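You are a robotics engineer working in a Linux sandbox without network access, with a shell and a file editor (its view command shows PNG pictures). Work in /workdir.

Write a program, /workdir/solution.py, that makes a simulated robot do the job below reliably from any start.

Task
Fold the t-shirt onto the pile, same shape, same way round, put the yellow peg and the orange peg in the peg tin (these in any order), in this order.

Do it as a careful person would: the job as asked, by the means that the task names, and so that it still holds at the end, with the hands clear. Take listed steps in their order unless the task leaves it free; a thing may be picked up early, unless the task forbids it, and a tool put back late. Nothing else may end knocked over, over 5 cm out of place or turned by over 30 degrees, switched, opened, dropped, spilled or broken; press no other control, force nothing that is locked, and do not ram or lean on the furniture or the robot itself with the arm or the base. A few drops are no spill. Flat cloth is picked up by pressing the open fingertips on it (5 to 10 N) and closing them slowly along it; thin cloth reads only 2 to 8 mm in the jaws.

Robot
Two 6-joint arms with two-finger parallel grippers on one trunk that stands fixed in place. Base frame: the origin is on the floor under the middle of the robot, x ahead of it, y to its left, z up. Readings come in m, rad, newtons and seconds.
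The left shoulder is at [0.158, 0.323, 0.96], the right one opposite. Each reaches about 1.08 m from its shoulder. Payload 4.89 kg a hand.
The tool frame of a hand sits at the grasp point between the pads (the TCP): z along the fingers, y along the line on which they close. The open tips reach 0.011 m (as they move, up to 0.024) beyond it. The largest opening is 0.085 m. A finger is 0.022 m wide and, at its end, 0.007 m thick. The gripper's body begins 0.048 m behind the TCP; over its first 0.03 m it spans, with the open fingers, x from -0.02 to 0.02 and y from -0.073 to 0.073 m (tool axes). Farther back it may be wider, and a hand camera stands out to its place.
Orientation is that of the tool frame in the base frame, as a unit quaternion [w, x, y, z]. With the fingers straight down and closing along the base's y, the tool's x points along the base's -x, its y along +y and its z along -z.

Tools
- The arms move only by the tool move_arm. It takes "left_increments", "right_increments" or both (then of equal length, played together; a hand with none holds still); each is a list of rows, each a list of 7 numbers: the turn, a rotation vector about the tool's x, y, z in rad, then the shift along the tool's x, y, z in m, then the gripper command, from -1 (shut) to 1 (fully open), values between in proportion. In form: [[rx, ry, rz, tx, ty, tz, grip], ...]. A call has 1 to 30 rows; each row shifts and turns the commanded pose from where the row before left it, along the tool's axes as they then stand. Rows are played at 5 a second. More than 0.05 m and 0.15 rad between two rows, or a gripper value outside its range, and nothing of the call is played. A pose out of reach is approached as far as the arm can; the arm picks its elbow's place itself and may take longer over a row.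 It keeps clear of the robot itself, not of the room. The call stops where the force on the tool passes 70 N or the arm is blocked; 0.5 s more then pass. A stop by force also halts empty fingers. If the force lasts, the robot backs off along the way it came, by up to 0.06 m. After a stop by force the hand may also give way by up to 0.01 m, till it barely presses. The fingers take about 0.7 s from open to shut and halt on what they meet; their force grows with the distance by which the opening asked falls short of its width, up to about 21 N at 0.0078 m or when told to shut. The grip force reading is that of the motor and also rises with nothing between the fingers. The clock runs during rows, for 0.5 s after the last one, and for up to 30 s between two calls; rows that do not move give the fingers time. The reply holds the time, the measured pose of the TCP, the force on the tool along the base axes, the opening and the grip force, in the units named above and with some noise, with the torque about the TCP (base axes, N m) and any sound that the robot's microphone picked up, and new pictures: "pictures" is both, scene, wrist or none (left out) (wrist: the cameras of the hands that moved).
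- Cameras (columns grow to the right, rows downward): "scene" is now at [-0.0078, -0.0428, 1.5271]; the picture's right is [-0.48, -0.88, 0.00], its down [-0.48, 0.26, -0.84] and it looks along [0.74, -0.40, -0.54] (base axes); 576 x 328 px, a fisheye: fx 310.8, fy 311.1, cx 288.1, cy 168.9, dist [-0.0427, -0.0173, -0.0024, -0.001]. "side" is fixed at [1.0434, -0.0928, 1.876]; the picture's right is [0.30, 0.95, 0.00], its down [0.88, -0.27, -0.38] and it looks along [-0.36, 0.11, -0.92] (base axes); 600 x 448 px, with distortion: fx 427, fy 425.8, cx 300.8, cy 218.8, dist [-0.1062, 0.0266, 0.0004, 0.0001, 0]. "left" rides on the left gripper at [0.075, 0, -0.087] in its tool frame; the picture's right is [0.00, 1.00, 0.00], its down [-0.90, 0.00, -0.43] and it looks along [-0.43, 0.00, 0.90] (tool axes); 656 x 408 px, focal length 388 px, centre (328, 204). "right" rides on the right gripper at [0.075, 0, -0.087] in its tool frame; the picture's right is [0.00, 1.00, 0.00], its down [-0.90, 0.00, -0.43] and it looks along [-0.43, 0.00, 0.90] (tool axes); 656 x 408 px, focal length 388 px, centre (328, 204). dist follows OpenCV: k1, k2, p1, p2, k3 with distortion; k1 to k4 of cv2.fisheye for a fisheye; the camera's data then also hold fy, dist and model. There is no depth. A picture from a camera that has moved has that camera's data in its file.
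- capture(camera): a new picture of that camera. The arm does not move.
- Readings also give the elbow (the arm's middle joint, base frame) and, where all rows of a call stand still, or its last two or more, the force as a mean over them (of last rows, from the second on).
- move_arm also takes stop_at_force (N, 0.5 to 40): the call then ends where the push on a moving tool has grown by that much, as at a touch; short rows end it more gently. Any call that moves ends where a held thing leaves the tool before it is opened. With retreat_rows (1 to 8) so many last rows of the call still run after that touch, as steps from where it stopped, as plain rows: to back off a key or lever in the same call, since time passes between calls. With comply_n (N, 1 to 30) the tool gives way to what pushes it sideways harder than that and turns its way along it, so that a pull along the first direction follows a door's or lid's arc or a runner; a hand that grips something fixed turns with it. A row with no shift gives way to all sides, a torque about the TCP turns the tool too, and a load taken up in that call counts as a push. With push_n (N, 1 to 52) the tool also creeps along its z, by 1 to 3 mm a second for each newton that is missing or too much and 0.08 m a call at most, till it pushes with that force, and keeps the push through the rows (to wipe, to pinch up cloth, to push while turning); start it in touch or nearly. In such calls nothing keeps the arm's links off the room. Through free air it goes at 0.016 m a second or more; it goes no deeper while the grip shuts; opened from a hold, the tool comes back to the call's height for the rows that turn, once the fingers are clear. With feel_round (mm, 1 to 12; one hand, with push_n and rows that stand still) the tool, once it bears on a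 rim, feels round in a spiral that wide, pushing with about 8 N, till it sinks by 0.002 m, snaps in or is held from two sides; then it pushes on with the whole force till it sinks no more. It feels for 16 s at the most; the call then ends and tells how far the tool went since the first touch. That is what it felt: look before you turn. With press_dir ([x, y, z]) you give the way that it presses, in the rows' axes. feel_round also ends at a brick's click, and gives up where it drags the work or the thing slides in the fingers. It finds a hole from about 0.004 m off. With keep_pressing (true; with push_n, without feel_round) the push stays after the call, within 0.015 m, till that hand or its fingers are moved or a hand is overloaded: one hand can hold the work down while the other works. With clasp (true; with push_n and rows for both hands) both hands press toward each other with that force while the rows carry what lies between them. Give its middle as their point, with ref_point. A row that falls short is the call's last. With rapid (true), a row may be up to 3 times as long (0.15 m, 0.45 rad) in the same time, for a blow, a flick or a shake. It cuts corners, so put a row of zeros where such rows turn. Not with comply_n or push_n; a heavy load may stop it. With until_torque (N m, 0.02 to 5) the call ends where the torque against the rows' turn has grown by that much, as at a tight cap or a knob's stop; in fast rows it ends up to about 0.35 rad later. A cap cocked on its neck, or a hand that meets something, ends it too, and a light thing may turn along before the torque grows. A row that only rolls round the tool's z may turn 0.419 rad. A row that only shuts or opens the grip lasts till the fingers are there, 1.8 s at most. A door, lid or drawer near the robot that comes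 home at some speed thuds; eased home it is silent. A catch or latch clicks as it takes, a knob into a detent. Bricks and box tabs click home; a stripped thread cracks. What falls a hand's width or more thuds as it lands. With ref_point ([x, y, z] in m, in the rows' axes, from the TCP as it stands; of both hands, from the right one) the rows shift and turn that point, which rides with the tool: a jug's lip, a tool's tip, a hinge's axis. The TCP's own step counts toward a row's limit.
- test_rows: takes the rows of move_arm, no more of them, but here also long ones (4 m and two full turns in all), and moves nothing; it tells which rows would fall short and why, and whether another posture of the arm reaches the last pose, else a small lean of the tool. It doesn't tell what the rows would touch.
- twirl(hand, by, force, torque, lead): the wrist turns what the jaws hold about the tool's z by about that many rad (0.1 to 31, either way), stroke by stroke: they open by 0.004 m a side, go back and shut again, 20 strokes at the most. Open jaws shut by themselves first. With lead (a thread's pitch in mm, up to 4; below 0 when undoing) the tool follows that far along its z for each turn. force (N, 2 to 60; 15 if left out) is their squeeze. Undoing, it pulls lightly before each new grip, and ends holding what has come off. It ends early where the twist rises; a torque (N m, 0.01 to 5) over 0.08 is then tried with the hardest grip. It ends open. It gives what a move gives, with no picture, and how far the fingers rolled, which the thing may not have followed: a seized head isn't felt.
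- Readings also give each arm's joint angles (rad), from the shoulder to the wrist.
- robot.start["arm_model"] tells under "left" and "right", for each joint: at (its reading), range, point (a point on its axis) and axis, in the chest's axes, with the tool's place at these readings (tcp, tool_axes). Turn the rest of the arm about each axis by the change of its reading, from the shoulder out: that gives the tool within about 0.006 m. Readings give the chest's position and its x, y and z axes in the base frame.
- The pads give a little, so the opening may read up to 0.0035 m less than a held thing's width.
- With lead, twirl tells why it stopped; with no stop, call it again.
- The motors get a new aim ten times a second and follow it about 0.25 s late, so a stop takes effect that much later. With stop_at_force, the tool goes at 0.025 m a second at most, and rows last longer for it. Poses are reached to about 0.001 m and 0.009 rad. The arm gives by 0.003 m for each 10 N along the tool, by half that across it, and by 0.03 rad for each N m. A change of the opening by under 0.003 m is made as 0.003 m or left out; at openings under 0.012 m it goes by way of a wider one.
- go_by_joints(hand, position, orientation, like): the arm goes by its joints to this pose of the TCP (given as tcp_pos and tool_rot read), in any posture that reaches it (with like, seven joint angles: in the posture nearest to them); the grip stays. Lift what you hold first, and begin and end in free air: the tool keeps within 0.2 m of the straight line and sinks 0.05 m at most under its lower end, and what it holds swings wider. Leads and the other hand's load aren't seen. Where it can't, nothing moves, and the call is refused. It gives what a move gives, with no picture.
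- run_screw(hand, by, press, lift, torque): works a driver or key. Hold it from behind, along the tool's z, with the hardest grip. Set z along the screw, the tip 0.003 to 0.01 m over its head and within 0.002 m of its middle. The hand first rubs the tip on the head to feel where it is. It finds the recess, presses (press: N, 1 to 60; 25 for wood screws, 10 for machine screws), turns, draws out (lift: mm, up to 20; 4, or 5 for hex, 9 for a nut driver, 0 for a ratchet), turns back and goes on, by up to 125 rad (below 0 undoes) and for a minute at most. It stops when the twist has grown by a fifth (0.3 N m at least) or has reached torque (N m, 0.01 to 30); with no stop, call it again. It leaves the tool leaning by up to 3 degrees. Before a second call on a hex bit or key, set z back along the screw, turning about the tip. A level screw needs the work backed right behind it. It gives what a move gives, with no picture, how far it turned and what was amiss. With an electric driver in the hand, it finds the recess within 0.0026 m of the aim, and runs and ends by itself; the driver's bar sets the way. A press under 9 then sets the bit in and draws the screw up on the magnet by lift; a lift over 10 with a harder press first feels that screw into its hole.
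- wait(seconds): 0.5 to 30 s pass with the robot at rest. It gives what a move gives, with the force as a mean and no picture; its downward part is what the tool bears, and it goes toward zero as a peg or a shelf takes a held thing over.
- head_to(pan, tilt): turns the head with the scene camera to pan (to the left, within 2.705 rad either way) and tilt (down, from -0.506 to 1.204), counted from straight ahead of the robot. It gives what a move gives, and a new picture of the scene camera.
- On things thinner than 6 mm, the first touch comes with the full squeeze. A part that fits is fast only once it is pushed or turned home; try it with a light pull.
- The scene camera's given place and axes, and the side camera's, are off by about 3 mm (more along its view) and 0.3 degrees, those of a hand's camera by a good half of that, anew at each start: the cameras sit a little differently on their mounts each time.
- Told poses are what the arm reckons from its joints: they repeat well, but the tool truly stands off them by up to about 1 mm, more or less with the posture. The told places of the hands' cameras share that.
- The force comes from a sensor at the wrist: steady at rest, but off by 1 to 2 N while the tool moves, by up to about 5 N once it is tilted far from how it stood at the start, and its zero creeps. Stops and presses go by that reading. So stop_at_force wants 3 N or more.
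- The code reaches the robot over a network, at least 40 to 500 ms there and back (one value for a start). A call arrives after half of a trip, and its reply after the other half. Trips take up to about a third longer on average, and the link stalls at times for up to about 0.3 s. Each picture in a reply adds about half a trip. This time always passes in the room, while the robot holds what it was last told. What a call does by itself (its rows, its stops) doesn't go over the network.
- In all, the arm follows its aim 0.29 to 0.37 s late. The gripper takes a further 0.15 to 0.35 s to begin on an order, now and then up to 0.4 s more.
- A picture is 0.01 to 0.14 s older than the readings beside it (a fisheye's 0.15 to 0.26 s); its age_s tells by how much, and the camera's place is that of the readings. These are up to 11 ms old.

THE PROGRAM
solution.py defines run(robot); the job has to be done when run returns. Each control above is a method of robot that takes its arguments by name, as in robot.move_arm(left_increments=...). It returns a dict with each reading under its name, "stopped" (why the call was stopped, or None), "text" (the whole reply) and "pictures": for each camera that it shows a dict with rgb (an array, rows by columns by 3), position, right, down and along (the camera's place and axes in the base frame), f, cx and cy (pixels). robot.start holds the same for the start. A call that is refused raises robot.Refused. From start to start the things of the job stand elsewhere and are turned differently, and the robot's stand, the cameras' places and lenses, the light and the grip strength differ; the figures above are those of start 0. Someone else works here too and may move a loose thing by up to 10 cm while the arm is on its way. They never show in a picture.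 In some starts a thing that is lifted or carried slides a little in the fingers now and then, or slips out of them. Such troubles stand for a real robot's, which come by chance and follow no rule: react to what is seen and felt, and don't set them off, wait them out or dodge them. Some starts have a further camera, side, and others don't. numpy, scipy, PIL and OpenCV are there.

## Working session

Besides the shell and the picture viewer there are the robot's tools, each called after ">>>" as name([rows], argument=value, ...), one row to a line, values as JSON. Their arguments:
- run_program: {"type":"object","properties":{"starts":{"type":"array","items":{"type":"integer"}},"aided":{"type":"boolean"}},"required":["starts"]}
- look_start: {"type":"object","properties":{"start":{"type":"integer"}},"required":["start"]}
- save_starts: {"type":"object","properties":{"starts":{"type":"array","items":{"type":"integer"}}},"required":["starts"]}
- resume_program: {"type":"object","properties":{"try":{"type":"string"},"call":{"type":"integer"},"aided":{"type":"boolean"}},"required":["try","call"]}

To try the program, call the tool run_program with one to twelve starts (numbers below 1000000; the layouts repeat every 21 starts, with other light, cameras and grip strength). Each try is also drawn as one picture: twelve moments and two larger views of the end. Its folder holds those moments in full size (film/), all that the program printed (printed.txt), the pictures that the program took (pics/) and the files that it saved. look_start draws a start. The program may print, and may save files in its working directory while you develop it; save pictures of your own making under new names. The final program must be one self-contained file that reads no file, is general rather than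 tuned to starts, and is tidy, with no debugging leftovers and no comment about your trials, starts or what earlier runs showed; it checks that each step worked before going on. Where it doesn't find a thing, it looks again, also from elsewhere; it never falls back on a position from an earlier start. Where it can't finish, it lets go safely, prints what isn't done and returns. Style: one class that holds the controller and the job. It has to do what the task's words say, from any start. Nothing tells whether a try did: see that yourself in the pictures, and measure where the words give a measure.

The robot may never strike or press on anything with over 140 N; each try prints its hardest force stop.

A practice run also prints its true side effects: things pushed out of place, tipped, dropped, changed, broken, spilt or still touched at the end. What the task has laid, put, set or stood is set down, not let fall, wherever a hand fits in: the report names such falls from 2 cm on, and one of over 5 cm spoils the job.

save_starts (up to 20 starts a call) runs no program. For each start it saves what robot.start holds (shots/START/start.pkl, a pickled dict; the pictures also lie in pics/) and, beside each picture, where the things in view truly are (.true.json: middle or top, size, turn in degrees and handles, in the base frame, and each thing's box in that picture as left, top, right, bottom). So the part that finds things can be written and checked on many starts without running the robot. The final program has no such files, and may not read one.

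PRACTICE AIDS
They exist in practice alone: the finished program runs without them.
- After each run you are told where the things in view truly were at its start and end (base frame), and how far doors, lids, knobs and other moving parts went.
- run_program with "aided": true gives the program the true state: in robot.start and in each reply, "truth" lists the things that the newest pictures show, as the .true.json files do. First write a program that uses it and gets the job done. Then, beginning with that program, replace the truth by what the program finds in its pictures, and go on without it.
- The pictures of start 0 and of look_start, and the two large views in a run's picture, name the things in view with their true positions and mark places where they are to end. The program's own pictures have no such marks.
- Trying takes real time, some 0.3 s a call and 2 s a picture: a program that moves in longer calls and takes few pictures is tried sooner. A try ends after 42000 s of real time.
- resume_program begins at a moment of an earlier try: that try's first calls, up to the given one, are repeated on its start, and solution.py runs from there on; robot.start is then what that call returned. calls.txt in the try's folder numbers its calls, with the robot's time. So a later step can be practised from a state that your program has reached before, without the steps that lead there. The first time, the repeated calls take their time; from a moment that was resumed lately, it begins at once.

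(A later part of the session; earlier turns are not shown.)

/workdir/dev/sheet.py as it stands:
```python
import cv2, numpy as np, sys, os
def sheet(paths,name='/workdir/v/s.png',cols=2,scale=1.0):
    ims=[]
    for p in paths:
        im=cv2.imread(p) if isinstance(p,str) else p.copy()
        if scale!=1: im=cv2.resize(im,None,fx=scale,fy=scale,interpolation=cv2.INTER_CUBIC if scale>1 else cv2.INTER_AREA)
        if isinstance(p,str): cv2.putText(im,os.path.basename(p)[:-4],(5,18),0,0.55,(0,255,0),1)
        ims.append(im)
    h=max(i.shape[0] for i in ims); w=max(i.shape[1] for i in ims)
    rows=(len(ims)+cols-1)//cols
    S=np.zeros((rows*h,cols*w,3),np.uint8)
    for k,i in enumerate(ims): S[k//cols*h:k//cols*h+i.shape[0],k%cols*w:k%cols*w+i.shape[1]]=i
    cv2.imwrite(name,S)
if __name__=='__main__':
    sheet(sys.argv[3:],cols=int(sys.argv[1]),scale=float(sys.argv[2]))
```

View /workdir/v/s.png

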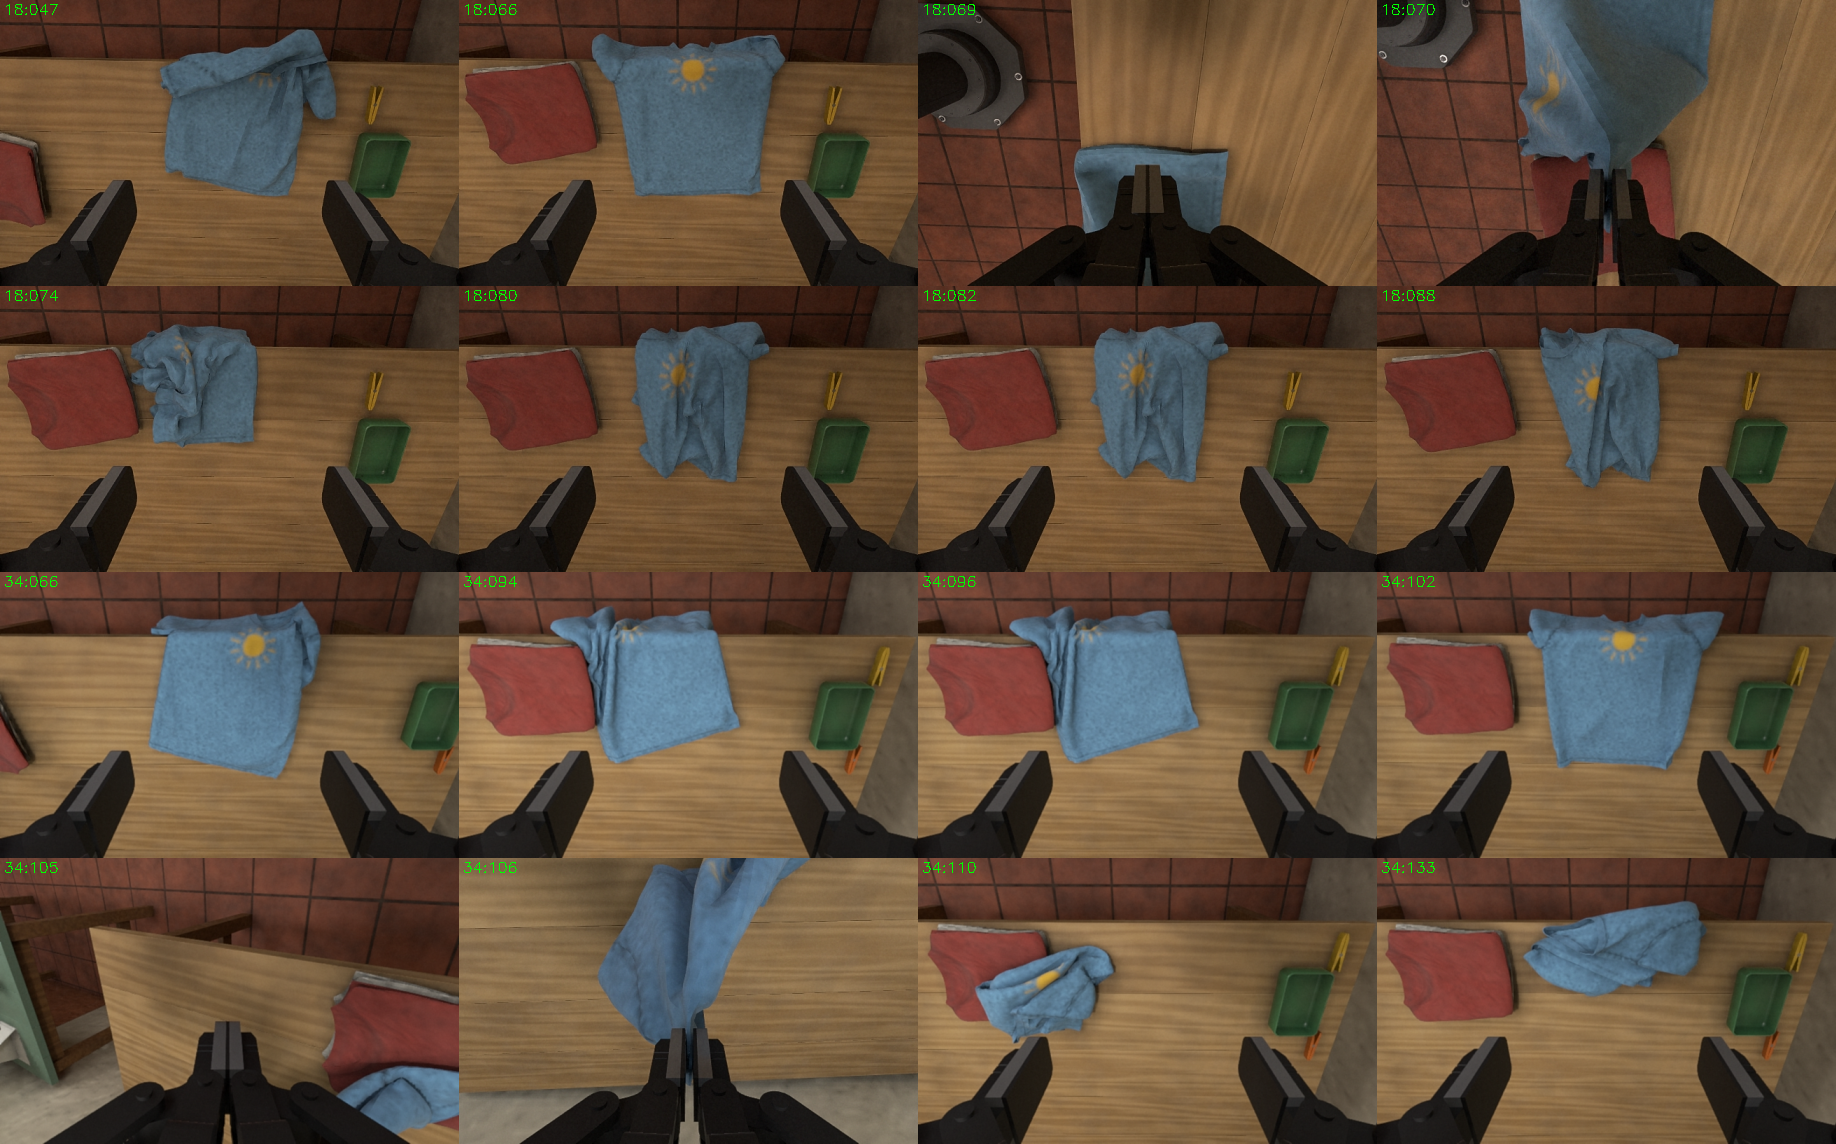

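View /workdir/v/a.png

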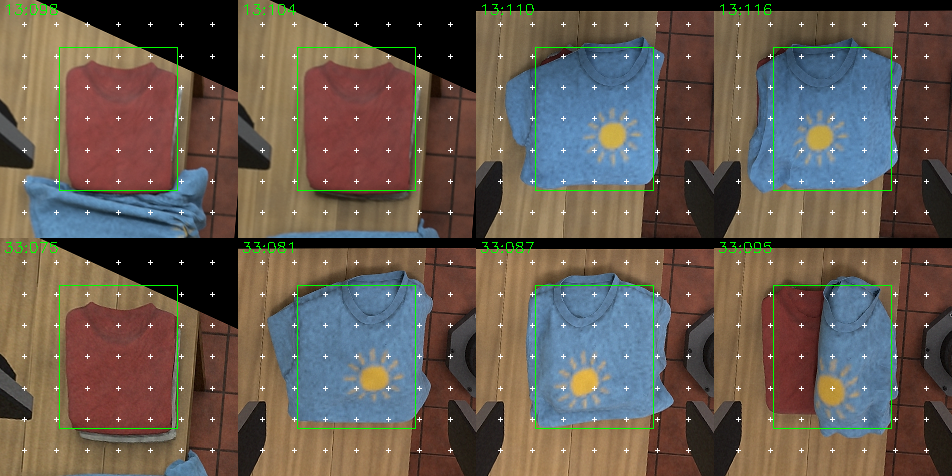

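```bash
cd /workdir && ls dev; which gcc cc g++ clang; nproc; python -c "import numba" 2>&1; cat dev/many.sh; wc -l dev/*.py; cat dev/w3.py; cat dev/arms.py
```

```text
arms.py
build.sh
cam.py
cloth.py
d1.py
e1.py
e2.py
e3.py
e4.py
e5.py
fake.py
grid.py
h.py
jit.py
k1.py
kvar.py
lib.py
log.py
many.sh
pv.py
r1.py
r2.py
r3.py
sheet.py
simrobot.py
stage.py
t1.py
t2.py
t3.py
t4.py
t5.py
top.py
vtest.py
vtest2.py
w1.py
w2.py
w3.py
world.py
2
Traceback (most recent call last):
  File "<string>", line 1, in <module>
    import numba
ModuleNotFoundError: No module named 'numba'
#!/bin/bash
# many.sh script "args1" "args2" ... -> v/s.png
export OMP_NUM_THREADS=1 OPENBLAS_NUM_THREADS=1; cd /workdir; sc=$1; shift; rm -f v/m[0-9]*.png; i=0
for a in "$@"; do printf 'm%02d\0%s\0' $i "$a"; i=$((i+1)); done | xargs -0 -n2 -P2 sh -c "timeout 560 python3 dev/$sc \"\$0\" \"\$1\" > v/\$0.txt 2>&1 || tail -4 v/\$0.txt"
python3 dev/sheet.py ${COLS:-1} ${SC:-1} v/m[0-9]*.png
    25 dev/arms.py
    27 dev/cam.py
   308 dev/cloth.py
    15 dev/d1.py
    15 dev/e1.py
    33 dev/e2.py
    19 dev/e3.py
   104 dev/e4.py
    15 dev/e5.py
    26 dev/fake.py
    14 dev/grid.py
    27 dev/h.py
   152 dev/jit.py
    25 dev/k1.py
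     3 dev/kvar.py
   113 dev/lib.py
    54 dev/log.py
    31 dev/pv.py
     8 dev/r1.py
    32 dev/r2.py
    40 dev/r3.py
    15 dev/sheet.py
   119 dev/simrobot.py
    29 dev/stage.py
    36 dev/t1.py
    53 dev/t2.py
    22 dev/t3.py
    22 dev/t4.py
    21 dev/t5.py
    14 dev/top.py
    14 dev/vtest.py
    18 dev/vtest2.py
    36 dev/w1.py
    30 dev/w2.py
    40 dev/w3.py
    83 dev/world.py
  1638 total
"""kinematic dry run of the whole job on the local model, with arm clearance"""
import sys; sys.path[:0]=['/workdir/dev','/workdir']
from world import *; import solution as S, arms
kw=eval('dict('+sys.argv[2]+')'); MAT={k:kw.pop(k) for k in list(kw) if k in('ell','mu','mut','h','drag','fric','quad','seam','ks','kc','L')}; O=kw.get; MAT.setdefault('mut',0.8)
if O('edge'): EDGE[O('n')]=O('edge')
r=World(O('n',3),O('pa',0),**MAT); DEG=S.DEG
class T(S.Try):
    def move(s,*steps,**o):
        cur=dict(s.aim); worst=(9,); name=sys._getframe(1).f_code.co_name+'<'+sys._getframe(2).f_code.co_name
        for st in steps:
            nxt={h:st.get(h,cur[h]) for h in HANDS}
            for t in (0.33,0.67,1):
                P={h:S.Pose(*(a+(b-a)*t for a,b in zip(cur[h],nxt[h]))) for h in HANDS}; c=arms.clearance(s,P); worst=min(worst,c+tuple(f'{p.at:.2f} z{p.height:.2f}' for p in P.values()))
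                for h,p in P.items():
                    sp=s.spare_reach(h,p); q=p.yaw-s.heading(h,p.at)
                    if sp<0.0 or t==1 and h in st and (abs(q)>2.9 or abs(p.lean)>55*DEG): print(f'  ? {name} {h} at {p.at:.2f} z{p.height:.2f} spare {sp:.3f} q6 {q/DEG:.0f} lean {abs(p.lean)/DEG:.0f}')
            cur=nxt
        if worst[0]<0.025: print(f'  ? {name} clearance {worst[0]:.3f}',worst[1:])
        return super().move(*steps,**o)
    def true(s,n): return ''
    def key(s): return O('n',3)
    def pinch(s,G,*a,**k):
        if s.stage in 'AD' or O('dry'):
            r.cloth=False; hc=s.holds_cloth; s.holds_cloth=lambda h:True
        super().pinch(G,*a,**k)
    def put(s,hem,line): r.heap=None; r.cloth=True; r.edge=0; r.c.flat((abs(s.origin)+hem-0.43,line),np.pi,1); r.run(0.2); s.__dict__.pop('holds_cloth',0)
    def spread_shirt(s): s.stage='A'; s.e=r.edge; super().spread_shirt(); s.put(0.28,s.spread_line())
    def straighten_shirt(s): s.stage='D'; x=super().straighten_shirt(); s.put(s.aim['left'].at.real+0.026,s.shirt_line); return x
    def halve_onto_pile(s,*a):
        s.stage='M'; x=super().halve_onto_pile(*a)
        if O('dry'): s.print_offset=lambda:0.0; s.packet_place=lambda:s.pile; s.restore=s.put_pegs_in_tin=lambda:0
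        return x
    def carry_cloth(s,*a,**k):
        x=super().carry_cloth(*a,**k)
        if s.stage=='M': r.edge=s.e
        return x
    def print_offset(s): r.shot('',size=0.4); return super().print_offset()
try: T(r).do_job()
finally:
    r.shot('end',size=0.4); cv2.imwrite(f'/workdir/v/{sys.argv[1]}.png',np.hstack(r.shots))
import sys,pickle; sys.path[:0]=['/workdir/src','/workdir/dev']
import numpy as np
from main import *
def chain(L,hand,pose):
    """points of the arm: tip, tcp.., wrist3, wrist2, wrist1, elbow ; and joint6"""
    tcp,ax=L.tool_frame(pose); sh=np.add(L.robot.start['arm_model'][hand]['point'][0],L.robot.start['chest position']); z=ax[:,2]
    w3=tcp-0.242*z; w=w3-sh; pan=np.arctan2(w[1],w[0])+SIDE[hand]*np.arcsin(min(0.134/np.hypot(*w[:2]),1)); ac=np.array([-np.sin(pan),np.cos(pan),0]); fw=np.array([np.cos(pan),np.sin(pan),0])
    link=np.cross(z,ac); link/=np.linalg.norm(link); w2=w3-0.1*link; w1=w2+SIDE[hand]*0.134*ac; d=w1-sh; r,h=d@fw,d[2]; D=min(np.hypot(r,h),0.8165)
    a=np.arctan2(h,r)+np.arccos((0.425**2+D*D-0.392**2)/(2*0.425*D)); el=sh+0.425*(np.cos(a)*fw+[0,0,np.sin(a)])
    q6=np.arctan2(-link@ax[:,1],-link@ax[:,0]); cam=tcp+ax@[0.075,0,-0.087]
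    return {'grip':(tcp-0.06*z,tcp-0.14*z,0.045),'w3':(tcp-0.14*z,w3-0.02*z,0.045),'w2':(w3,w2-0.02*link,0.045),'w1':(w2,w1+SIDE[hand]*0.02*ac,0.05),'fore':(w1,el,0.045),'cam':(cam,cam-0.02*z,0.025)},q6
def clearance(L,poses):
    A,B=(chain(L,h,poses[h])[0] for h in HANDS); t=np.linspace(0,1,14)[:,None]; best=(9,)
    for a,(p,q,r) in A.items():
        for b,(u,v,s) in B.items():
            d=np.linalg.norm((p+(q-p)*t)[:,None]-(u+(v-u)*t)[None],axis=2).min()-r-s; best=min(best,(d,a,b))
    return best
def rob(n,edge):
    class R: start=pickle.load(open(f'/workdir/shots/{n}/start.pkl','rb'))
    L=LaundryRobot(R); L.origin=complex(edge); return L
if __name__=='__main__':
    for n,edge,l,r,z,lean,yaw,tag in ((21,.701,-0.044-0.086j,0.210-0.065j,.061,30,-84.8,'ok'),(21,.701,-0.047-0.064j,0.207-0.041j,.105,30,-84.8,'STOP'),(27,.716,-0.032-0.057j,0.223-0.060j,.062,30,-90,'ok'),(27,.716,-0.032-0.052j,0.224-0.057j,.07,30,-90,'STOP'),
        (34,.741,-0.021-0.214j,0.211-0.215j,.307,0,-90,'ok'),(34,.741,-0.022-0.174j,0.210-0.178j,.2,12,-90,'STOP'),(26,.697,-0.031-0.031j,0.222-0.048j,.133,30,-93.5,'ok')):
        L=rob(n,edge); P={h:L.in_reach(h,Pose(at,z,yaw*DEG+np.pi/2,lean*DEG*L.unit(yaw*DEG),0.03)) for h,at in (('left',l),('right',r))}
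        print(n,tag,clearance(L,P),[f'{abs(p.lean)/DEG:.0f}' for p in P.values()])which: no gcc in (/usr/local/sbin:/usr/local/bin:/usr/sbin:/usr/bin:/sbin:/bin)
which: no cc in (/usr/local/sbin:/usr/local/bin:/usr/sbin:/usr/bin:/sbin:/bin)
which: no g++ in (/usr/local/sbin:/usr/local/bin:/usr/sbin:/usr/bin:/sbin:/bin)
which: no clang in (/usr/local/sbin:/usr/local/bin:/usr/sbin:/usr/bin:/sbin:/bin)
```

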